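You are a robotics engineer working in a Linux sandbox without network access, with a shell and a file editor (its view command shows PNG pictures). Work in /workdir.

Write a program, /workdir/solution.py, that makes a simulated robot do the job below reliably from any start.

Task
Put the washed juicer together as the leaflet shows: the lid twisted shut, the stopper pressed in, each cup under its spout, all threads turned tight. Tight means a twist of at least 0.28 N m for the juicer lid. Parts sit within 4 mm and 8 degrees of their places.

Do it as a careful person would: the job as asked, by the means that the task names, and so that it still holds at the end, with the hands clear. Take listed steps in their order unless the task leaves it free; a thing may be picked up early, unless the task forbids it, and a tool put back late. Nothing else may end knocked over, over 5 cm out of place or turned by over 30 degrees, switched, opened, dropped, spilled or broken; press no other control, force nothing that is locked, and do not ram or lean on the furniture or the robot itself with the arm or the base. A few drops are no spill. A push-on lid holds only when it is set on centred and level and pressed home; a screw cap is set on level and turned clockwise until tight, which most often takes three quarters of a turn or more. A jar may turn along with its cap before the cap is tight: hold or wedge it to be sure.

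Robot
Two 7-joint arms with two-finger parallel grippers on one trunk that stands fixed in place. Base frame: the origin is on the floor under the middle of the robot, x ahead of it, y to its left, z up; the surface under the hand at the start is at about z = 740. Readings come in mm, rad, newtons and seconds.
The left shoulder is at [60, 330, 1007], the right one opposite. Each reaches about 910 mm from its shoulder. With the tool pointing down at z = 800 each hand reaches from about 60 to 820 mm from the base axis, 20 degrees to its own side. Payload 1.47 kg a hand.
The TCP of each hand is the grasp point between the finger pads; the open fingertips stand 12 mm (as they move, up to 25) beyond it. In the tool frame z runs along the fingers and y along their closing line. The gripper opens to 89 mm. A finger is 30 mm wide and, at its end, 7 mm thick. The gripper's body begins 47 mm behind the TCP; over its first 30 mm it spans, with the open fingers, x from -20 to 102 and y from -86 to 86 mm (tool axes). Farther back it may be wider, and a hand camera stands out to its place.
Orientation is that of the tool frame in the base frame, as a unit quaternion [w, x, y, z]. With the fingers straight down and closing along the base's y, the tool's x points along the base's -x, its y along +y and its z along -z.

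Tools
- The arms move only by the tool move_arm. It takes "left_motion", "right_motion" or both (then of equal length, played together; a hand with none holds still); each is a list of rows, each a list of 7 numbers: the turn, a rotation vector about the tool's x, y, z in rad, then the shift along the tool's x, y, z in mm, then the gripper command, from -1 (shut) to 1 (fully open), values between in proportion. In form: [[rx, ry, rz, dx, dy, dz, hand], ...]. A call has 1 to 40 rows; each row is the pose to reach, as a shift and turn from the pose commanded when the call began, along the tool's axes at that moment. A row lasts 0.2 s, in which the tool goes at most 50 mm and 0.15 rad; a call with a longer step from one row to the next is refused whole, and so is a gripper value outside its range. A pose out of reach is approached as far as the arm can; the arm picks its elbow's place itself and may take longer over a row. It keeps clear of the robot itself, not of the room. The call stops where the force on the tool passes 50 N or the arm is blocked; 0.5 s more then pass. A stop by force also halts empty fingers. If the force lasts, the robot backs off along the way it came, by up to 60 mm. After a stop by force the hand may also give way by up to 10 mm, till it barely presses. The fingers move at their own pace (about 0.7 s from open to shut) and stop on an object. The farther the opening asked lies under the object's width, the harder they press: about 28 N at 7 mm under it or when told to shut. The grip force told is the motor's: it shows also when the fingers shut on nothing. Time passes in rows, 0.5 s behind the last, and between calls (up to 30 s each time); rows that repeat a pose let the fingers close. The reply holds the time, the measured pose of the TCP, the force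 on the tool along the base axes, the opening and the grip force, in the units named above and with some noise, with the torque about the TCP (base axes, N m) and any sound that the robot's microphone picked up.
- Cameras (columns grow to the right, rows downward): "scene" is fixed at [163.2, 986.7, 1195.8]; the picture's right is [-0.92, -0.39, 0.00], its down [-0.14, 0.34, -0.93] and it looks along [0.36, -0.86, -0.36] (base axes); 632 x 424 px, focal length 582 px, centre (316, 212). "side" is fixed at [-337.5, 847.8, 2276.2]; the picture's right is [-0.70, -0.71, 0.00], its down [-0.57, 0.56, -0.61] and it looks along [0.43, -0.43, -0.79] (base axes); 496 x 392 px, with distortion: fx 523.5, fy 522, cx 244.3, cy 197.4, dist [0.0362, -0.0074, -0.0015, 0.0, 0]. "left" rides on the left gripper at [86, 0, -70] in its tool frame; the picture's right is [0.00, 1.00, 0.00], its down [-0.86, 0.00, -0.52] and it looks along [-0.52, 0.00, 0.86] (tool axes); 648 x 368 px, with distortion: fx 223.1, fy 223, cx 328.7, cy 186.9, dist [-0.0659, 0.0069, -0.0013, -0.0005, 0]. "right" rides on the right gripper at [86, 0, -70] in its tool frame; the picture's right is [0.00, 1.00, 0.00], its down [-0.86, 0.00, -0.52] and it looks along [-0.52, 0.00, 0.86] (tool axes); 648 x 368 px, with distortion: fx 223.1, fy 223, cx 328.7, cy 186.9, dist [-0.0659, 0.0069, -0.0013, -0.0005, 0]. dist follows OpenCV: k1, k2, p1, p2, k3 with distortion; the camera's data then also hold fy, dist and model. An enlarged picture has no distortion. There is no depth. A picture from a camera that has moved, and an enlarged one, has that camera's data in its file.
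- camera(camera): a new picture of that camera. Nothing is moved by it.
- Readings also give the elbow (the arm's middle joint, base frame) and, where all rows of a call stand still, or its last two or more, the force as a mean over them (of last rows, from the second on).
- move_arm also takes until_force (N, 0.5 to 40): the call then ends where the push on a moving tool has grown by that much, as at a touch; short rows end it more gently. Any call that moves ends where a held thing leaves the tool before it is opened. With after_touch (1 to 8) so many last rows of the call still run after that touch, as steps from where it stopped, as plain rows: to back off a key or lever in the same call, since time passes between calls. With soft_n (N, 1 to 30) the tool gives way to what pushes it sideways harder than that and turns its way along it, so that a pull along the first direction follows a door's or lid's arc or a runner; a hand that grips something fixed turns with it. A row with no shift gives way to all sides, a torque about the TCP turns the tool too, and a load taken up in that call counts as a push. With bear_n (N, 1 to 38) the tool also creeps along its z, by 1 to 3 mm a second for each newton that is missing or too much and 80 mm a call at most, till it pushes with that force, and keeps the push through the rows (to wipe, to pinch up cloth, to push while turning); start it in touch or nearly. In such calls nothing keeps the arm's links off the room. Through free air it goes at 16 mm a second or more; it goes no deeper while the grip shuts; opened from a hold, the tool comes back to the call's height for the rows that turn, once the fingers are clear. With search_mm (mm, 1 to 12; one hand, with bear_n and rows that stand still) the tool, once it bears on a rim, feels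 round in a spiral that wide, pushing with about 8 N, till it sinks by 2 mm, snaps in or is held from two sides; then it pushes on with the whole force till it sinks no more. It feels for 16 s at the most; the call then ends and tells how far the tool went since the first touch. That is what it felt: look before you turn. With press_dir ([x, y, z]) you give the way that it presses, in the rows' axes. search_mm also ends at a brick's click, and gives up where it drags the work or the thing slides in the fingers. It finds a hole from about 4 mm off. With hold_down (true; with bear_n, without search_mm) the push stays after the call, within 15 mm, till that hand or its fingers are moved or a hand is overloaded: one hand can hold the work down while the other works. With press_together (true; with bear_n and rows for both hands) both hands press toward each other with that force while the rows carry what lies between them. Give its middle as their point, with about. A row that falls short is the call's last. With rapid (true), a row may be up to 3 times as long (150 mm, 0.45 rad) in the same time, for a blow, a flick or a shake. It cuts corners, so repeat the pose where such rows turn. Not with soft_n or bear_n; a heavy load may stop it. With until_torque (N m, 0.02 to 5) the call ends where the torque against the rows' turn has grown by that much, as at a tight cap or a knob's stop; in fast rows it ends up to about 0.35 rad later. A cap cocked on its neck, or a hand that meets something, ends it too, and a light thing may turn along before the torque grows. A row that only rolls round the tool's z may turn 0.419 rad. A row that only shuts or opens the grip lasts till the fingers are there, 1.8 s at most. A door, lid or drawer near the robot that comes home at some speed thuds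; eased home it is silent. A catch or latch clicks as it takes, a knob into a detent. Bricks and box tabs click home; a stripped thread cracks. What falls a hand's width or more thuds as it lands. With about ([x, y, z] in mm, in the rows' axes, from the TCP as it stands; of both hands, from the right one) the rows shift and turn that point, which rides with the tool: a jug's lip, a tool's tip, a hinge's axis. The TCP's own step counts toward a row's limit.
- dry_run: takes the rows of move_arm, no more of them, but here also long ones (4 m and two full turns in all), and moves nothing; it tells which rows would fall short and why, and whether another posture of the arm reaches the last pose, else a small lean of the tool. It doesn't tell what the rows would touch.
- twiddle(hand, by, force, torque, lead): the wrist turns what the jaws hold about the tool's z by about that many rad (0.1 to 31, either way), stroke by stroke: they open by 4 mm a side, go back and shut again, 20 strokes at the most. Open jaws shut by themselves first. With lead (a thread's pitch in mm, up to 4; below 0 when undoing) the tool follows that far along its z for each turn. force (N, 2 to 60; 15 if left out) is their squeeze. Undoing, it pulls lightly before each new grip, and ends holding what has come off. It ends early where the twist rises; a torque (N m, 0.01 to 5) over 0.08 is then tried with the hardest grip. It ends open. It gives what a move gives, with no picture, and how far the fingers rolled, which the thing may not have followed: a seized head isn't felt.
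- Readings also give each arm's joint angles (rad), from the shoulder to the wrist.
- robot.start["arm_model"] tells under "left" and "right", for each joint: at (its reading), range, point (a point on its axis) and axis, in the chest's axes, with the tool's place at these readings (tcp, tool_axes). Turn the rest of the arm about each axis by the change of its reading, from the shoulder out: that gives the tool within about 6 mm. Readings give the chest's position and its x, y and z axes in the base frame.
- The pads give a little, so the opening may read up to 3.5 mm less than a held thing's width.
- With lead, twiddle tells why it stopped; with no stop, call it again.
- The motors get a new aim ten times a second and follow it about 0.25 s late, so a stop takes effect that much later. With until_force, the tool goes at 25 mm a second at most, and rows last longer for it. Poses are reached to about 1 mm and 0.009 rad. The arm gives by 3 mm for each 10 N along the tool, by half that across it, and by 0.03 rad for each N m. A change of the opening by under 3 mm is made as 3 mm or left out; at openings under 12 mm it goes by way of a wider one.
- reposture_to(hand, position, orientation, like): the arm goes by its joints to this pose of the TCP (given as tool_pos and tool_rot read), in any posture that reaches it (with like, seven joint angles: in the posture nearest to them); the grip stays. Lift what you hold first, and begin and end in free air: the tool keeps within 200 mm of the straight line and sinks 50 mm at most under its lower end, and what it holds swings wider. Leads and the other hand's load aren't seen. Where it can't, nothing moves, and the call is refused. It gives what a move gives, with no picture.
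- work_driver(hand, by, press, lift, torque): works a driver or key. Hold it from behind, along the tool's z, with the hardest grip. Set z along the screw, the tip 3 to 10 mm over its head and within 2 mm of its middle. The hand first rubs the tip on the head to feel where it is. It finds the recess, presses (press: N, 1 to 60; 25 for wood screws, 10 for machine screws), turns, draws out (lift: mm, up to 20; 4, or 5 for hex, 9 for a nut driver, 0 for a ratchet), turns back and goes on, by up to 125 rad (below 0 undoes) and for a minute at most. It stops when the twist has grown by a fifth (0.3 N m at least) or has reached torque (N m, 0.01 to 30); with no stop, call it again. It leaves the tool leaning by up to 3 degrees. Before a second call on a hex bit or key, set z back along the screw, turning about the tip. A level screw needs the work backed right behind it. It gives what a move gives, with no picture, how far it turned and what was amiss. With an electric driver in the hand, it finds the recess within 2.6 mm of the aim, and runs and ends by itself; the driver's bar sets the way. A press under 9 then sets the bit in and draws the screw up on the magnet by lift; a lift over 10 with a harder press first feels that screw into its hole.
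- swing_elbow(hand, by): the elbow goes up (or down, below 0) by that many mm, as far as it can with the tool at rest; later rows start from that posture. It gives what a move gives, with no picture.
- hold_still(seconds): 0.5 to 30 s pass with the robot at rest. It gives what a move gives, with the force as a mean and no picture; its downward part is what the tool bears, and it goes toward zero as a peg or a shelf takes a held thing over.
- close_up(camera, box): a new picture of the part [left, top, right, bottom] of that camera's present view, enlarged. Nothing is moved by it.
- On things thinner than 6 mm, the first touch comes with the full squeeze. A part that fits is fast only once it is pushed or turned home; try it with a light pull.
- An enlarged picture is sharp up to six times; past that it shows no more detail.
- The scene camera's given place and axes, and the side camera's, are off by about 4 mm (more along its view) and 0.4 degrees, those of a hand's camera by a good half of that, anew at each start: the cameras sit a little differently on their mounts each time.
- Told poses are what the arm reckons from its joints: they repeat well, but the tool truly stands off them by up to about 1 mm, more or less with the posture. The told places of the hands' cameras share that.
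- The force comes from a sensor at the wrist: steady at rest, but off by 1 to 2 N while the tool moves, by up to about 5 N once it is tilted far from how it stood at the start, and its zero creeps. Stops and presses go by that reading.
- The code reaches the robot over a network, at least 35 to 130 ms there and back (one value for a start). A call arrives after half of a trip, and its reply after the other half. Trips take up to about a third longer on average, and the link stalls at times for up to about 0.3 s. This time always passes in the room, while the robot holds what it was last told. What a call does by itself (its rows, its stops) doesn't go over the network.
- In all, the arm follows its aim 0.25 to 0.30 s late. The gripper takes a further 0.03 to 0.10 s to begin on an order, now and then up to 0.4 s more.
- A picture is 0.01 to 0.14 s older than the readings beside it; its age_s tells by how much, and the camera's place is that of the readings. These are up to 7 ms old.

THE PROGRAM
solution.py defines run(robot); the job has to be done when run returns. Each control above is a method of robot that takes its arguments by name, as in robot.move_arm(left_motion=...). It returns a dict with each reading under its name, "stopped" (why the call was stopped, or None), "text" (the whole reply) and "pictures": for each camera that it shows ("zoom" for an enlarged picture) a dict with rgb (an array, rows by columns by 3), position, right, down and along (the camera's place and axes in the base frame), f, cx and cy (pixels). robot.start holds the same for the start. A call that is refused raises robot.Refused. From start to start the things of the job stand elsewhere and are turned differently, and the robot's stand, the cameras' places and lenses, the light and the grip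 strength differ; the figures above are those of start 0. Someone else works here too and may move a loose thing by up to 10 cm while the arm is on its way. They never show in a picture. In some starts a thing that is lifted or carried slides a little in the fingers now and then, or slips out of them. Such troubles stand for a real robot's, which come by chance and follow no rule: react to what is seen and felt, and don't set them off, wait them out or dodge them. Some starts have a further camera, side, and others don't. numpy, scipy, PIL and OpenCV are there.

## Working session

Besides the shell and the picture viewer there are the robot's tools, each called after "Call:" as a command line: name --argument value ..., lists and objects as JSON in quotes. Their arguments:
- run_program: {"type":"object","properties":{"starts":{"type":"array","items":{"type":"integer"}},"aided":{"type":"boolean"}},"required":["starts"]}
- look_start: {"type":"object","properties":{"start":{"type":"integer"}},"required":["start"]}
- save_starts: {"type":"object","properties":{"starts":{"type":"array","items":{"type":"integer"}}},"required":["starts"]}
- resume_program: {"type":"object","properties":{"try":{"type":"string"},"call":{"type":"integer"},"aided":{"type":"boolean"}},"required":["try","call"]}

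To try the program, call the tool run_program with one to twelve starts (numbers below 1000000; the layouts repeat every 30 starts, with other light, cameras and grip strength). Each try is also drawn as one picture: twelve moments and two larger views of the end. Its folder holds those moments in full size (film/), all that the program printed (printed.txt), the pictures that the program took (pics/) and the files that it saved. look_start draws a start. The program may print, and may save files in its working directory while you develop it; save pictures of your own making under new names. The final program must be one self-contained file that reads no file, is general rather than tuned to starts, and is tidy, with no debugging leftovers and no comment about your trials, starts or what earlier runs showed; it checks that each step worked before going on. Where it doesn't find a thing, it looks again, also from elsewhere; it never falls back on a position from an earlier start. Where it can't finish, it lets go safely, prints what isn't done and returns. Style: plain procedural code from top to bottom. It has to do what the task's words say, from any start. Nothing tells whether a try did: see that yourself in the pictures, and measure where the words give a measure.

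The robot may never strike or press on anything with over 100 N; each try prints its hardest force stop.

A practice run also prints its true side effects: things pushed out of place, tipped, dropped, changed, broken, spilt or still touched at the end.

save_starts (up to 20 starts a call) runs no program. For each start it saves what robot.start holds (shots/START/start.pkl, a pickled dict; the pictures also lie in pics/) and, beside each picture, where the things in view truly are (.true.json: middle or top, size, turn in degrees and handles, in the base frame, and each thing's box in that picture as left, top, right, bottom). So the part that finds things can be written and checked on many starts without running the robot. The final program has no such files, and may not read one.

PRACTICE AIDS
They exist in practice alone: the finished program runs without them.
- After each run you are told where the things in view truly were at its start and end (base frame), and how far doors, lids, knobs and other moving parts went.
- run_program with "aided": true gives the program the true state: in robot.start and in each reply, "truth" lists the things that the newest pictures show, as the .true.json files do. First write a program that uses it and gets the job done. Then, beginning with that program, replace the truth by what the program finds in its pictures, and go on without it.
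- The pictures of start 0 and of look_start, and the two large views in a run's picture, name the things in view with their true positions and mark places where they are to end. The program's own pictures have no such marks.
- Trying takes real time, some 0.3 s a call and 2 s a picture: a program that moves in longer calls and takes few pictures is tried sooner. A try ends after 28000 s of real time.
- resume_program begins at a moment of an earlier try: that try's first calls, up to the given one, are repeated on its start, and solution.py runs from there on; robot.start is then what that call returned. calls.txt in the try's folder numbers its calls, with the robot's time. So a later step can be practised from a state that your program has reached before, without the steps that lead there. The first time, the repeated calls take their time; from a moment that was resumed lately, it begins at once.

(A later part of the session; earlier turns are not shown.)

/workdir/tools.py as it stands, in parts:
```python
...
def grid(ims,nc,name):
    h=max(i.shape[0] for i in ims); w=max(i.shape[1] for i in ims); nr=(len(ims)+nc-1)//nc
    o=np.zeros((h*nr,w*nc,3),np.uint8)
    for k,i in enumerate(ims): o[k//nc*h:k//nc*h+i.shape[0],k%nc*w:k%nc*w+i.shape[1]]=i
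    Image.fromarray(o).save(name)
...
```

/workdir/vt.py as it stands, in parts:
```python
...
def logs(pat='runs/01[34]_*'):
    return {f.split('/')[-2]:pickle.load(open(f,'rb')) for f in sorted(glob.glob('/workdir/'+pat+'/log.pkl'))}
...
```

```bash
cd /workdir; cat src/c_plan.py src/d_move.py
```

```text
# ---------------------------------------------------------------- reach, room and grips

def shoulder(hand):
    return np.array([60.0, 330.0 * SIDE[hand], 1007.0])


def azimuth(hand, place):
    return bearing(place[:2] - shoulder(hand)[:2])


def fingertip(opening):
    """How far the fingertips stand beyond the TCP."""
    return np.sqrt(55.0 ** 2 - (opening / 2 - 9) ** 2) - 30.0


def gripper_points(opening):
    """Points on the outside of the gripper and the wrist, in the tool frame."""
    tip, half, knuckle = fingertip(opening), opening / 2, 56 + 0.36 * opening
    slices = [(tip, half, half + 7), (tip - 9, half, half + 8), (tip - 18, half, half + 14),
              (tip - 30, half, half + 14), (tip - 45, half, half + 24), (-45, half, knuckle), (-65, half, knuckle)]
    points = [(x, side * y, z) for z, near, far in slices for y in np.linspace(near, far, 4)
              for x in (-15, 0, 15) for side in (-1, 1)]
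    for xs, y, zs in (((-25, 0, 30), 52, (-47, -80)), ((-58,), 40, (-80, -120)), ((60, 85, 110), 25, (-60, -95)),
                      ((-60, 0, 60), 55, (-160, -250))):
        points += list(itertools.product(xs, np.linspace(-y, y, 5), zs))
    return np.array(points)


def room(points, things):
    """The least gap between these points and the things."""
    away = np.hypot(points[:, :1] - things[:, 0], points[:, 1:2] - things[:, 1])
    beside = np.maximum(np.where(things[:, 2] > 0, things[:, 2] - away, -np.inf), away - things[:, 3])
    return np.maximum(beside, points[:, 2:] - things[:, 4]).min(initial=np.inf)


def arm_shape(hand, pose):
    """The distance from shoulder to wrist and the forearm's direction, with the elbow up."""
    along = pose[:3, 2]
    flange = pose[:3, 3] - 247 * along - shoulder(hand)
    forearm = unit(flange)
    for _ in range(3):
        wrist = flange - 76 * unit(forearm - along * (forearm @ along))
        stretch = np.linalg.norm(wrist)
        cosine = (stretch ** 2 + 351.0 ** 2 - 298.0 ** 2) / (2 * 351.0 * stretch)
        dip = np.arccos(np.clip(cosine, -1, 1)) + 0.22
        forearm = unit(wrist) * np.cos(dip) - unit(UP - wrist * wrist[2] / stretch ** 2) * np.sin(dip)
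    return stretch, forearm


def strain(hand, pose):
    """How awkward a tool pose is for the arm; infinite if it is out of reach."""
    stretch, forearm = arm_shape(hand, pose)
    bend = np.degrees(np.arccos(forearm @ pose[:3, 2]))
    bent_back = pose[:3, 2] @ unit(UP - forearm * forearm[2])
    roll = abs(wrap(yaw_of(pose) - azimuth(hand, pose[:3, 3])))
    if not 230 < stretch < LONGEST_STRETCH or not 15 < bend < 130 or roll > 135 or bent_back > 0.15:
        return np.inf
    return ((max(0, stretch - 605) / 30) ** 2 + (max(0, 320 - stretch) / 60) ** 2
            + (max(0, 35 - bend) / 12) ** 2 + (roll / 90) ** 4 + (roll / 120) ** 2)


def within_reach(hand, pose):
    """The pose, drawn towards the shoulder at the same height if it is too far out."""
    for _ in range(3):
        excess = max(0.0, arm_shape(hand, pose)[0] - LONGEST_STRETCH)
        pose = shifted(pose, unit((shoulder(hand) - pose[:3, 3]) * (1, 1, 0)) * excess)
    return pose


def grasp_in_part(name, tilt, side):
    """The tool's pose in the part's frame for a grip with heading 0."""
    grip = PARTS[name]["grip"]
    axes = pointing(0, tilt)
    tip = fingertip(grip["width"])
    cos, sin = np.cos(np.radians(tilt)), np.sin(np.radians(tilt))
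    if "funnel" in grip:
        radius, z = grip["funnel"]
        axes = axes @ rotation(UP * 90 * side)
        return frame(np.array([-radius, 0, z]) + axes[:, 2] * (20 - tip), axes)
    if "wall" in grip:
        low = grip["low"] - 14 * sin
        corner = (-15 * cos + (height_of(name) - low) * sin / cos / 2, side * grip["wall"], low)
    else:
        corner = (-max(15 * cos - 25 * sin, 4), 0, grip["low"])
    return frame(corner - axes @ (-15, 0, tip), axes)


def passing_height(name, place):
    """The height at which a part's foot passes over all that stands around a place."""
    things = columns(without=[name])
    near = np.hypot(*(things[:, :2] - place[:2]).T) < things[:, 3] + radius_of(name) + 25
    return things[near, 4].max(initial=world["table"]) + 10


def rim_point(name):
    """Where the free hand holds the bowl down while this part goes into its spout."""
    return carried(pose_of("bowl"), (0, -56.5 * np.sign(PARTS[name]["seat"][1]), height_of("bowl")))


def end_cost(hand, name, pose, grasp, opening, things, wanted):
    """The cost of holding a part at this pose and straight above it."""
    tool_pose = pose @ grasp
    cost = strain(hand, tool_pose)
    if cost < np.inf:
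        cost += strain(hand, at_height(pose, passing_height(name, pose[:3, 3])) @ grasp)
    if cost < np.inf:
        gap = room(carried(tool_pose, gripper_points(opening)), things)
        cost += np.inf if gap < wanted - 8 else (max(0, wanted - gap) / 3) ** 2
    return cost


def plan_grip(name, hands=HANDS):
    """The best hand, its grasp in the part's frame, the part's width there and its turn on the seat."""
    part, grip = PARTS[name], PARTS[name]["grip"]
    source, seat = world["poses"][name], seat_of(name)
    if "symmetry" not in part:
        source = upright(source[:3, 3], 0)
    things = at_seat = columns(without=[name])
    if part.get("held_down"):
        at_seat = np.vstack([things, [*rim_point(name)[:2], 0, 70, np.inf]])
    if "wall" in grip:
        at_seat = things[:0]
    headings = grip.get("headings", range(0, 360, 15))
    turns = range(0, 360, part.get("symmetry", 15))
    sides = (1, -1) if "wall" in grip or "funnel" in grip else (1,)
    best = (np.inf, None)
    for hand, tilt, side in itertools.product(hands, grip.get("tilts", range(0, 51, 5)), sides):
        base = tilt / 6.0 + (tilt / 20.0) ** 2 + 2 * (SIDE[hand] * (source[1, 3] - seat[1, 3]) < 0)
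        if SIDE[hand] * part["seat"][1] < 0 or base > best[0]:
            continue
        level = grasp_in_part(name, tilt, side)
        setting = {}
        for heading in headings:
            crosswise = "across" in grip and heading % 180 == 90
            width = grip["across"] if crosswise else grip["width"]
            grasp = upright(yaw=heading) @ level
            taking = base + 3 * crosswise + end_cost(hand, name, source, grasp, width + grip["gap"], things, 12)
            for turn in turns if taking < best[0] else ():
                key = (heading + turn) % 360
                if key not in setting:
                    setting[key] = end_cost(hand, name, seat, upright(yaw=key) @ level, width + 8, at_seat, 8)
                if taking + setting[key] < best[0]:
                    in_part = inverse(world["poses"][name]) @ source @ grasp
                    best = (taking + setting[key], dict(hand=hand, grasp=in_part, width=width, cost=taking + setting[key],
                                                        turn=turn + yaw_of(world["poses"][name]) - yaw_of(source)))
    return best[1]


def view_pose(hand, target, axes, distance):
    """A reachable tool pose near these axes from which the hand's camera looks at the target."""
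    outward = upright(yaw=azimuth(hand, target))[:3, 1]
    things, points = columns(), gripper_points(FULL_OPENING)
    options = []
    for extra in range(-30, 61, 5):
        tilted = rotation(-outward * extra) @ axes
        for away in range(int(distance), 500, 20):
            pose = frame(target - tilted @ (CAMERA_PLACE + CAMERA_AXES[:, 2] * away), tilted)
            if room(carried(pose, points), things) > 25:
                break
        options.append((strain(hand, pose) + abs(extra) / 8 + (away - distance) / 60, extra, pose))
    return within_reach(hand, min(options, key=lambda option: option[:2])[2])


# ---------------------------------------------------------------- moving

def call(control, **arguments):
    reply = getattr(world["robot"], control)(**arguments)
    if "left_tool_pos" in reply:
        world["reading"] = reply
    return reply


def tool(hand):
    w, x, y, z = world["reading"][hand + "_tool_rot"]
    return frame(world["reading"][hand + "_tool_pos"], Rotation.from_quat([x, y, z, w]).as_matrix())


def opening(hand):
    return world["reading"][hand + "_opening"]


def play(hand, poses, **options):
    """Send the tool through these poses in one call."""
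    back = inverse(tool(hand))
    command = 2 * world["asked"][hand] / FULL_OPENING - 1
    rows = [[*Rotation.from_matrix((back @ pose)[:3, :3]).as_rotvec(), *(back @ pose)[:3, 3], command] for pose in poses]
    reply = call("move_arm", **{hand + "_motion": np.array(rows).tolist()}, **options)
    if "left the tool" in reply["text"] and world["holding"][hand]:
        raise Setback("it slipped out of the fingers")
    return reply


def between(hand, start, goal, step):
    """Poses on the straight way; the tool rolls the way round that keeps its camera outward."""
    rolls = [azimuth(hand, pose[:3, 3]) + wrap(yaw_of(pose) - azimuth(hand, pose[:3, 3])) for pose in (start, goal)]
    first, last = (rotation(-UP * roll) @ pose[:3, :3] for roll, pose in zip(rolls, (start, goal)))
    lean = Rotation.from_matrix(last @ first.T).as_rotvec(degrees=True)
    count = int(max(apart(start, goal) / step, (abs(rolls[1] - rolls[0]) + np.linalg.norm(lean)) / 7.5)) + 1
    return [frame(start[:3, 3] + (goal[:3, 3] - start[:3, 3]) * part,
                  rotation(UP * (rolls[0] + (rolls[1] - rolls[0]) * part)) @ rotation(lean * part) @ first)
            for part in np.arange(1, count + 1) / count]


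def raise_elbow(hand):
    """Bring the elbow back up if it has sagged to one side."""
    pose = tool(hand)
    across = unit(np.cross(UP, pose[:3, 3] - 247 * pose[:3, 2] - shoulder(hand))) * SIDE[hand]
    outward = across @ (world["reading"][hand + "_elbow"] - shoulder(hand))
    if not -110 < outward < 55:
        call("swing_elbow", hand=hand, by=300)


def follow(hand, poses):
    if apart(tool(hand), poses[-1]) > 100:
        raise_elbow(hand)
    for first in range(0, len(poses), 40):
        reply = play(hand, poses[first:first + 40])
        if reply["stopped"] or apart(tool(hand), poses[first:first + 40][-1]) > 15:
            raise Setback(f"the {hand} arm did not get where it was sent")


def move(hand, goal, step=38.0, exact=False):
    """Go straight to a pose through free air."""
    follow(hand, between(hand, tool(hand), goal, step))
    for _ in range(2):
        if exact and apart(tool(hand), goal) > 0.3:
            play(hand, between(hand, tool(hand), goal, step))


def travel(hand, goal, load=None):
    """Go to a pose over all that stands on the way; load is the held part's pose in the tool frame."""
    start, name = tool(hand), world["holding"][hand]
    things = columns(without=[name])
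    way = [start] + between(hand, start, goal, 30)
    points = gripper_points(opening(hand))
    if name:
        rims = [ring(outer, z, 0, x, y)[::2, :3] for x, y, _, outer, *ends in PARTS[name]["body"] for z in ends]
        points = np.vstack([points, carried(load, np.vstack(rims))])
    solid = things * (1, 1, 0, 1, 1)
    height = min(start[2, 3], goal[2, 3])
    for pose in way:
        while room(carried(at_height(pose, height), points), solid) < 12:
            height += 5
    corners = [start, at_height(start, max(height, start[2, 3])), at_height(goal, max(height, goal[2, 3])), goal]
    for first, last in zip(corners, corners[1:]):
        if not np.allclose(first, last, atol=0.01):
            poses = between(hand, first, last, 38.0)
            follow(hand, [within_reach(hand, pose) for pose in poses])


def set_grip(hand, width):
    world["asked"][hand] = width
    play(hand, [tool(hand)])
    return opening(hand)


def rest(hand):
    """Draw the empty hand back out of the other one's way, into its usual posture."""
    goal = frame((260, 375 * SIDE[hand], 1130), pointing(0, 0))
    if apart(tool(hand), goal) > 20:
        facing_back = abs(wrap(yaw_of(tool(hand)) - azimuth(hand, tool(hand)[:3, 3]))) > 140
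        travel(hand, frame(goal[:3, 3], (tool(hand) if facing_back else goal)[:3, :3]))
    if np.abs(np.subtract(world["reading"][hand + "_joint angles"], REST_JOINTS)).max() > 0.9:
        x, y, z, w = Rotation.from_matrix(goal[:3, :3]).as_quat()
        call("reposture_to", hand=hand, position=goal[:3, 3].tolist(), orientation=[w, x, y, z], like=REST_JOINTS)
```

```bash
cd /workdir; cat src/e_see.py; cat dev.py truthlib.py vt.py t1.py solution.py
```

```text
# ---------------------------------------------------------------- seeing

def make_view(hand, picture):
    """A picture with all that is needed to hold models against it."""
    told = frame(picture["position"], np.c_[picture["right"], picture["down"], picture["along"]])
    rgb = picture["rgb"].astype(np.float32)
    image = cv2.GaussianBlur(np.sqrt(rgb + 6), (0, 0), 1.0)
    noise = np.median(np.linalg.norm(image[2:] - image[:-2], axis=2)) + 0.03
    return dict(hand=hand, told=told, camera=told @ world["mount"][hand], rgb=rgb, image=image, noise=noise,
                focal=picture["f"], centre=np.array([picture["cx"], picture["cy"]]),
                grippers=[(tool(each), opening(each)) for each in HANDS])


def look(hand, points):
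    """An enlarged picture of these points from the hand's camera."""
    local = carried(inverse(tool(hand) @ frame(CAMERA_PLACE, CAMERA_AXES)), points)
    rays = local[:, :2] / np.maximum(local[:, 2:], 20)
    rays *= 1 - 0.06 * np.minimum((rays ** 2).sum(axis=1, keepdims=True), 2.2)
    lens = world["lens"][hand]
    pixels = rays * lens["f"] + (lens["cx"], lens["cy"])
    size = np.array(lens["rgb"].shape[1::-1])
    low = np.clip(pixels.min(axis=0) - 4, 0, size - 30)
    high = np.clip(pixels.max(axis=0) + 4, low + 30, size)
    reply = call("close_up", camera=hand, box=[int(value) for value in (*low, *high)])
    return make_view(hand, reply["pictures"]["zoom"])


def project(view, points, camera=None):
    local = carried(inverse(view["camera"] if camera is None else camera), points)
    return local[..., :2] / np.maximum(local[..., 2:], 1) * view["focal"] + view["centre"]


def sample(image, pixels):
    """The image's values at these pixels; zero outside it."""
    flat = pixels.reshape(-1, 2).astype(np.float32)
    grid = np.resize(flat, (len(flat) // 1000 + 1, 1000, 2))
    values = cv2.remap(image, grid, None, cv2.INTER_LINEAR).reshape(-1, image.shape[2])
    return values[:len(flat)].reshape(*pixels.shape[:-1], -1)


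def in_picture(view, pixels):
    return ((pixels > 5) & (pixels < np.array(view["image"].shape[1::-1]) - 6)).all(axis=-1)


def unhidden(view, points, things):
    """Which points the camera sees past the grippers and past these (name, pose) things."""
    eye = view["camera"][:3, 3]
    rays = points[:, None] + unit(eye - points)[:, None] * np.arange(1.5, 220, 2.0)[:, None]
    blocked = np.zeros(rays.shape[:2], bool)
    for pose, width in view["grippers"]:
        x, y, z = np.abs(carried(inverse(shifted(pose, pose[:3, 2] * fingertip(width))), rays)).transpose(2, 0, 1)
        behind = (rays - pose[:3, 3]) @ pose[:3, 2] < fingertip(width) + 1
        blocked |= behind & (x < 17) & (y > width / 2 - 1) & (y < width / 2 + 16) & (z < 50)
        blocked |= behind & (x < 24) & (y < 60 + 0.36 * width) & (z > 47)
    for name, pose in things:
        local = carried(inverse(pose), rays)
        for x, y, inner, outer, bottom, top in PARTS[name].get("opaque", PARTS[name]["body"]):
            away = np.hypot(local[..., 0] - x, local[..., 1] - y)
            blocked |= (away >= inner) & (away < outer - 0.3) & (local[..., 2] > bottom) & (local[..., 2] < top - 0.3)
    before_eye = (eye - rays) @ view["camera"][:3, 2] < 0
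    return ~(blocked & before_eye).any(axis=1) & in_picture(view, project(view, points))


def seen_edges(view, edges, pose, things):
    """The edge points, in the model's frame, that show in this view."""
    points = carried(pose, edges[:, :3])
    facing = np.sum((edges[:, 6:] @ pose[:3, :3].T) * (view["camera"][:3, 3] - points), axis=1) >= 0
    return edges[facing][unhidden(view, points[facing], things)]


def edge_pixels(view, edges, pose, shifts=0.0):
    """Where edge points fall in the picture, and the direction across the edge there."""
    points = carried(pose, edges[:, :3]) + shifts
    pixels = project(view, points)
    along = unit(project(view, points + edges[:, 3:6] @ pose[:3, :3].T) - pixels + 1e-9)
    return pixels, along[..., ::-1] * (1, -1)


def edge_scores(view, edges, pose, shifts, step):
    """For each shift of the model, how well the picture's edges run along it: 0 by chance, 1 at best."""
    scale = view["focal"] / np.linalg.norm(carried(pose, edges[:, :3].mean(axis=0)) - view["camera"][:3, 3])
    blur = max(0.6, 0.5 * step * scale)
    dy, dx = np.gradient(view["image"], axis=(0, 1))
    xx, yy, xy = (cv2.GaussianBlur((a * b).sum(axis=2), (0, 0), blur) for a, b in ((dx, dx), (dy, dy), (dx, dy)))
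    field = np.dstack([xx - yy, 2 * xy]) / (xx + yy + 2 * view["noise"] ** 2)[..., None]
    pixels, across = edge_pixels(view, edges, pose, np.asarray(shifts)[:, None])
    found = sample(field.astype(np.float32), pixels)
    return (found[..., 0] * (across[..., 0] ** 2 - across[..., 1] ** 2) + found[..., 1] * 2 * across.prod(axis=-1)).mean(axis=1)


def match_edges(view, edges, pose, reach):
    """For each edge point, the nearest strong edge of the picture within reach across it."""
    pixels, across = edge_pixels(view, edges, pose)
    scale = view["focal"] / carried(inverse(view["camera"]) @ pose, edges[:, :3])[:, 2]
    widths = np.maximum(reach * scale, 1.6)[:, None]
    steps = np.arange(-np.ceil(widths.max()) - 1.5, np.ceil(widths.max()) + 1.6, 0.5)
    line = pixels[:, None] + across[:, None] * steps[:, None]
    profile = sum(sample(view["image"], line + across[:, None, ::-1] * (aside, -aside)) for aside in (-2, 0, 2)) / 3
    slope = np.linalg.norm(profile[:, 4:] - profile[:, :-4], axis=2) / view["noise"]
    before, here, after, steps = slope[:, :-2], slope[:, 1:-1], slope[:, 2:], steps[3:-3]
    peaks = (here > before) & (here >= after) & (here > 2.2) & (np.abs(steps) <= widths)
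    best = (peaks * np.sqrt(here) * np.exp(-(steps / widths) ** 2)).argmax(axis=1)
    before, here, after, found = (values[np.arange(len(edges)), best] for values in (before, here, after, peaks))
    offset = steps[best] + 0.25 * (before - after) / np.minimum(before - 2 * here + after, -1e-6) * found
    weight = found * np.minimum(1, np.sqrt(here / 8)) / scale
    return pixels + across * offset[:, None], across * weight[:, None], found & (np.abs(offset) < np.maximum(0.8 * scale, 1.2))


def nudged(pose, change):
    return pose @ frame(change[:3], rotation(change[3:6]))


def refine(views, edges, pose, spread, things, mount_spread=np.zeros(6), reaches=(3.0, 2.0, 1.2, 0.8)):
    """Fit a model's pose to the views, and the camera's mount too if it is given a spread.

    spread tells how far the pose may be off along and about its own axes. things(pose) lists what may hide
    the edges. Returns the pose, the mount's correction and each view's share of edge points that were found.
    """
    spreads = np.r_[spread, mount_spread]
    cameras = [view["camera"] for view in views]
    shown = [seen_edges(view, edges, pose, things(pose)) for view in views]
    views = [dict(view) for view in views]
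    change, shares = np.zeros(12), [0.0] * len(views)
    if min(map(len, shown)) < 8:
        return pose, np.eye(4), shares

    def misses(values, matches):
        moved, mount = nudged(pose, values * spreads), nudged(np.eye(4), (values * spreads)[6:])
        return np.concatenate([np.sum((project(view, carried(moved, points[:, :3]), camera @ mount) - aim) * across, axis=1)
                               for view, camera, points, (aim, across, _) in zip(views, cameras, shown, matches)])

    for reach in (*reaches, reaches[-1]):
        for view, camera in zip(views, cameras):
            view["camera"] = nudged(camera, (change * spreads)[6:])
        matches = [match_edges(view, points, nudged(pose, change * spreads), reach) for view, points in zip(views, shown)]
        shares = [found.mean() for _, _, found in matches]
        for _ in range(3):
            miss = misses(change, matches)
            slopes = np.array([(misses(change + 1e-3 * axis, matches) - miss) / 1e-3 if size else 0 * miss
                               for axis, size in zip(np.eye(12), spreads)])
            weighted = slopes / (1 + (miss / (0.3 * reach)) ** 2)
            change = change - np.linalg.solve(weighted @ slopes.T + np.eye(12), weighted @ miss + change)
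    return nudged(pose, change * spreads), nudged(np.eye(4), (change * spreads)[6:]), shares


import pickle, numpy as np, time, os
np.set_printoptions(precision=2,suppress=True,linewidth=170)
import truthlib
def start(C,robot):
    C.world.update(robot=robot,reading=robot.start,poses={},fitted={},table=740.,asked={'left':89.,'right':89.},holding={'left':None,'right':None})
def zoom(C,hand,pts,tag,log):
    cam=C.tool(hand)@C.frame(C.CAMERA_PLACE,C.CAMERA_AXES)
    d=C.carried(C.inverse(cam),pts); u=d[:,:2]/np.maximum(d[:,2:],20); u=u*(1-0.06*np.minimum((u*u).sum(1,keepdims=True),2.2))*223+(328.7,186.9)
    lo=np.clip(u.min(0)-4,0,(640,360)); hi=np.clip(u.max(0)+4,lo+8,(648,368))
    r=C.call('close_up',camera=hand,box=[int(v) for v in(*lo,*hi)])
    log.append(dict(tag=tag,hand=hand,pic=r['pictures']['zoom'],tool={h:C.tool(h) for h in C.HANDS},opening={h:C.opening(h) for h in C.HANDS},q=C.world['reading'][hand+'_joint angles'],truth=truthlib.poses(r.get('truth',[]))))
    return log[-1]

def trace(C):
    f=C.call
    def call(control,**k):
        r=f(control,**k)
        if 'right_elbow' in r:
            for h in C.HANDS:
                e=r[h+'_elbow']
                if abs(e[1])>415 or control=='swing_elbow' and k['hand']==h: print('   elbow',control,h,e,r['time'])
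        return r
    C.call=call
import json,glob,numpy as np
NAMES={'juicer motor':'motor','black pulp cup':'black cup','white juice cup':'white cup','juicing bowl':'bowl','orange shaft seal':'seal','white wiper cage':'cage','juicer strainer':'strainer','brown auger':'auger','black hopper':'hopper','red pusher':'pusher','orange pulp gate':'gate','juicer lid':'lid','orange juice stopper':'stopper'}
def poses(things):
    import core as C
    return {NAMES[t['name']]:C.upright([*t['centre'][:2],t['foot_top_z'][0]],t['yaw']+90) for t in things if t['name'] in NAMES}
def layout(s):
    T={}
    for f in glob.glob(f'/workdir/shots/{s}/pics/*.true.json'):
        for t in json.load(open(f))['things']: T[t['name']]=t
    return poses(T.values())
import pickle,glob,numpy as np,cv2,tools,core as C
from PIL import Image
np.set_printoptions(precision=2,suppress=True,linewidth=190)
def logs(pat='runs/01[34]_*'):
    return {f.split('/')[-2]:pickle.load(open(f,'rb')) for f in sorted(glob.glob('/workdir/'+pat+'/log.pkl'))}
from scipy.spatial.transform import Rotation as Rot
def view(l,mount=None,fromtool=False):
    C.world['mount']={l['hand']:np.eye(4) if mount is None else mount}
    r={}
    for h in C.HANDS:
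        T=l['tool'][h]; x,y,z,w=Rot.from_matrix(T[:3,:3]).as_quat(); r[h+'_tool_pos']=T[:3,3]; r[h+'_tool_rot']=[w,x,y,z]; r[h+'_opening']=l['opening'][h]
    C.world['reading']=r
    v=C.make_view(l['hand'],l['pic'])
    if fromtool: v['camera']=l['tool'][l['hand']]@C.frame(C.CAMERA_PLACE,C.CAMERA_AXES)@C.world['mount'][l['hand']]
    return v
def six(T): return np.r_[T[:3,3],Rot.from_matrix(T[:3,:3]).as_rotvec(degrees=True)]
def overlay(v,edges,pose,things=(),gain=1.5,txt=None):
    im=np.clip(255*(v['rgb']/255.)**(1/gain),0,255).astype(np.uint8).copy()
    e=C.seen_edges(v,edges,pose,things)
    if len(e):
        _,_,ok=C.match_edges(v,e,pose,0.8)
        for u,o in zip(C.project(v,C.carried(pose,e[:,:3])),ok):
            a,b=int(round(u[0])),int(round(u[1])); im[b:b+2,a:a+2]=(0,255,0) if o else (255,0,255)
    if txt: cv2.putText(im,txt,(3,14),0,0.5,(255,255,0),1)
    return im
from vt import *
L=logs()
G={'plate top':C.outline(C.PLATE,9.5,-1,5),'plate foot':C.outline(C.PLATE,0,1,5),'disc top':C.ring(50,130,-1),'disc foot':C.ring(50,125,1),'hex':C.outline(C.arc(5.3,C.HEXAGON),170,0,1.3),'key':C.outline(C.oblong(4,6,-54),131,0,2)}
E=np.vstack(list(G.values()))
ims=[]
for k,(P,log) in L.items():
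    for h in C.HANDS:
      for ft in(False,True):
        ls=[l for l in log if l['tag']=='cal' and l['hand']==h]
        vs=[view(l,None,ft) for l in ls]
        T,M,sh=C.refine(vs,E,P['motor'],[3,3,3,0,0,2],lambda p:[('motor',p)],[3,3,4,.4,.4,.4],(5,4,3,2,1.2,.8))
        print(k,h,ft,six(C.inverse(P['motor'])@T),six(M),np.array(sh))
        if not ft and len(ims)<10 and h=='left': ims+=[overlay(view(l,M),E,T,[('motor',T)]) for l in ls]
tools.grid(ims[:9],3,'m.png')
import sys; sys.path.insert(0,'/workdir')
import core as C, dev, truthlib, numpy as np, pickle, time
from core import *
def run(robot):
    dev.start(C,robot); dev.trace(C); log=[]; t0=time.time()
    P=truthlib.poses(robot.start['truth']); world['poses']=P
    def q(h): return np.array(world['reading'][h+'_joint angles'])
    for h in HANDS:
        rest(h)
    for h in HANDS:
        travel(h,frame((440,270*SIDE[h],1130),pointing(0,30)))
    for h in HANDS:
        for x in (420,640):
            pts=[(x+a,270*SIDE[h]+b,760) for a in(-190,190) for b in(-340,340)]
            P.update(dev.zoom(C,h,pts,'survey',log)['truth'])
    def box(n,m=12):
        return carried(P[n],np.vstack([ring(radius_of(n)+m,z)[:,:3] for z in(0,height_of(n))]))
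    for h in HANDS:
        rest(OTHER[h])
        T=P['motor'][:3,3]+UP*110; az=azimuth(h,T)
        for dh,tl,d in [(-75,10,200),(-35,30,260),(0,5,190),(35,30,260),(75,10,200)]:
            travel(h,view_pose(h,T,pointing(az+dh,tl),d))
            dev.zoom(C,h,np.vstack([box('motor',5),carried(P['motor'],[(a,b,10) for a in(-55,55) for b in(-145,145)])]),'cal',log)
    plans={}
    for n in ORDER:
        plans[n]=plan_grip(n); world['fitted'][n]=frame(PARTS[n]['seat'])
    world['fitted']={}
    for h in HANDS[::-1]:
        rest(OTHER[h])
        for n in ORDER:
            if plans[n]['hand']!=h: continue
            G=P[n]@plans[n]['grasp']; T=P[n][:3,3]+UP*height_of(n)*0.8
            try:
                travel(h,view_pose(h,T,pointing(yaw_of(G),min(lean_of(G),25)),200)); print(n,q(h),end='|')
                dev.zoom(C,h,box(n,25),'look '+n,log)
            except Setback as e: print(n,e,world['reading']['text'][-400:])
    pickle.dump((P,log),open('log.pkl','wb'))
```

```bash
cd /workdir; cat tools.py; cat > t2.py <<'E'
from vt import *
L=logs()
for k,(P,log) in L.items(): print(k,[l['tag']+':'+l['hand'][0] for l in log if l['tag']!='cal'])
P,log=L['013_start9']
tools.grid([l['pic']['rgb'] for l in log if l['tag']=='survey'],2,'m.png')
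tools.grid([l['pic']['rgb'] for l in log if l['tag'].startswith('look')],3,'m2.png')
E
python t2.py
```

```text
import numpy as np, json, cv2, glob
from PIL import Image
from scipy.ndimage import map_coordinates, gaussian_filter
from scipy.optimize import least_squares
from lib import proj, rot
np.set_printoptions(precision=2,suppress=True,linewidth=170)
def load(run,n,kind='zoom'):
    d=run if '/' in str(run) else glob.glob('/workdir/runs/%03d_*'%run)[0]
    f=f'{d}/pics/{n:03d}_{kind}'
    c=json.load(open(f+'.json'))
    for k in('position','right','down','along'): c[k]=np.array(c[k])
    c['rgb']=np.array(Image.open(f+'.png').convert('RGB'))
    return c
def samp(img,uv):
    sh=uv.shape[:-1]; m=uv.reshape(-1,1,2).astype(np.float32)
    out=np.concatenate([cv2.remap(img,m[i:i+30000],None,cv2.INTER_LINEAR,borderMode=cv2.BORDER_REPLICATE) for i in range(0,len(m),30000)])
    return out.reshape(*sh,-1)
def prep(c,s=1.0):
    return cv2.GaussianBlur(np.sqrt(c['rgb'].astype(np.float32)+4)*16,(0,0),s)
def circ(x,y,z,r,n=120):
    a=np.arange(n)*2*np.pi/n
    return np.c_[x+r*np.cos(a),y+r*np.sin(a),np.full(n,z)]
def normals(u):
    t=np.roll(u,-1,0)-np.roll(u,1,0); t/=np.linalg.norm(t,axis=1)[:,None]; return np.c_[t[:,1],-t[:,0]]
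def edges(img,u,n,w):
    s=np.arange(-w-1,w+1.01,0.5); p=samp(img,u[:,None]+n[:,None]*s[None,:,None])
    g=np.linalg.norm(p[:,4:]-p[:,:-4],axis=2); s=s[2:-2]
    k=np.clip(g.argmax(1),1,len(s)-2); i=np.arange(len(u)); a,b,c=g[i,k-1],g[i,k],g[i,k+1]
    return s[k]+0.25*np.clip((a-c)/(a-2*b+c-1e-6),-2,2),b
def fitc(c,x,y,z,r,ws=(12,6,3,2)):
    img=prep(c); p=np.array([x,y,r],float)
    for w in ws:
        u=proj(c,circ(p[0],p[1],z,p[2])); n=normals(u); d,b=edges(img,u,n,w); e=u+n*d[:,None]
        res=least_squares(lambda q:((proj(c,circ(q[0],q[1],z,q[2]))-e)*n).sum(1),p,loss='cauchy',f_scale=max(0.4,w/6)); p=res.x
    return p,np.median(np.abs(res.fun))
def profile(c,x,y,zs,rs,pct=40):
    img=prep(c); out=np.zeros((len(zs),len(rs)))
    for i,z in enumerate(zs):
        for j,r in enumerate(rs):
            u=proj(c,circ(x,y,z,r,72)); n=normals(u)
            out[i,j]=np.percentile(np.linalg.norm(samp(img,u+n)-samp(img,u-n),axis=1),pct)
    return out
def draw(c,curves,name=None,gain=1.0,dots=True):
    im=np.clip(255*(c['rgb']/255.)**(1/gain),0,255).astype(np.uint8).copy()
    cols=[(255,255,0),(0,255,255),(255,0,255),(0,255,0),(255,255,255)]
    for k,P in enumerate(curves):
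        for u in proj(c,P):
            a,b=int(round(u[0])),int(round(u[1]))
            if 0<=a<im.shape[1] and 0<=b<im.shape[0]: im[b,a]=cols[k%5]
    if name: Image.fromarray(im).save(name)
    return im
def grid(ims,nc,name):
    h=max(i.shape[0] for i in ims); w=max(i.shape[1] for i in ims); nr=(len(ims)+nc-1)//nc
    o=np.zeros((h*nr,w*nc,3),np.uint8)
    for k,i in enumerate(ims): o[k//nc*h:k//nc*h+i.shape[0],k%nc*w:k%nc*w+i.shape[1]]=i
    Image.fromarray(o).save(name)
def corr(c,e):
    e=np.array(e,float)
    B=np.c_[c['right'],c['down'],c['along']]; d=dict(c); d['position']=c['position']+B@e[:3]; B=B@rot(e[3:]/1000)
    d['right'],d['down'],d['along']=B.T; return d
def rect(c,o,ex,ey,xr,yr,s,gain=1.6,step=10):
    xs=np.arange(xr[0],xr[1],1/s); ys=np.arange(yr[1],yr[0],-1/s)
    P=np.array(o,float)+xs[None,:,None]*np.array(ex)+ys[:,None,None]*np.array(ey)
    im=samp(c['rgb'].astype(np.float32),proj(c,P.reshape(-1,3)).reshape(len(ys),len(xs),2))
    im=np.clip(255*(im/255)**(1/gain),0,255).astype(np.uint8).copy()
    if step:
        ov=im.copy()
        for x in range(int(np.ceil(xr[0]/step))*step,int(xr[1]),step):
            a=int(round((x-xr[0])*s)); cv2.line(ov,(a,0),(a,len(ys)),(255,255,255),1); cv2.putText(im,str(x),(a+1,10),0,0.33,(255,255,0),1)
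        for y in range(int(np.ceil(yr[0]/step))*step,int(yr[1]),step):
            b=int(round((yr[1]-y)*s)); cv2.line(ov,(0,b),(len(xs),b),(255,255,255),1); cv2.putText(im,str(y),(1,b-2),0,0.33,(255,255,0),1)
        im=cv2.addWeighted(im,0.72,ov,0.28,0)
    return im
def sideview(c,x,y,z0,R,H,s):
    d=np.r_[x,y,0]-c['position']*[1,1,0]; d/=np.linalg.norm(d); ex=np.array([d[1],-d[0],0])
    return rect(c,[x,y,z0],ex,[0,0,1],(-R,R),(-15,H),s)
def fitm(cs,p,ws=(10,6,3,2)):
    p=np.array(p,float); ims=[prep(c) for c in cs]
    for w in ws:
        obs=[]
        for c,img in zip(cs,ims):
            u=proj(c,circ(*p)); n=normals(u); d,b=edges(img,u,n,w); obs.append((u+n*d[:,None],n))
        s=least_squares(lambda q:np.concatenate([((proj(c,circ(*q))-e)*n).sum(1) for c,(e,n) in zip(cs,obs)]),p,loss='cauchy',f_scale=max(.4,w/5)); p=s.x
    return p,round(np.median(np.abs(s.fun)),2)
013_start18 ['survey:l', 'survey:l', 'survey:r', 'survey:r', 'look white cup:r', 'look seal:r', 'look stopper:r', 'look cage:r', 'look strainer:r', 'look hopper:r', 'look pusher:r', 'look black cup:l', 'look bowl:l', 'look gate:l', 'look auger:l', 'look lid:l']
013_start9 ['survey:l', 'survey:l', 'survey:r', 'survey:r', 'look white cup:r', 'look seal:r', 'look stopper:r', 'look cage:r', 'look strainer:r', 'look hopper:r', 'look pusher:r', 'look black cup:l', 'look bowl:l', 'look gate:l', 'look auger:l', 'look lid:l']
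014_start22 ['survey:l', 'survey:l', 'survey:r', 'survey:r', 'look white cup:r', 'look seal:r', 'look stopper:r', 'look cage:r', 'look strainer:r', 'look hopper:r', 'look black cup:l', 'look bowl:l', 'look gate:l', 'look auger:l', 'look lid:l', 'look pusher:l']
014_start28 ['survey:l', 'survey:l', 'survey:r', 'survey:r', 'look white cup:r', 'look stopper:r', 'look cage:r', 'look strainer:r', 'look hopper:r', 'look black cup:l', 'look bowl:l', 'look seal:l', 'look gate:l', 'look auger:l', 'look lid:l', 'look pusher:l']
014_start8 ['survey:l', 'survey:l', 'survey:r', 'survey:r', 'look white cup:r', 'look seal:r', 'look stopper:r', 'look cage:r', 'look strainer:r', 'look hopper:r', 'look pusher:r', 'look black cup:l', 'look bowl:l', 'look gate:l', 'look auger:l', 'look lid:l']
```

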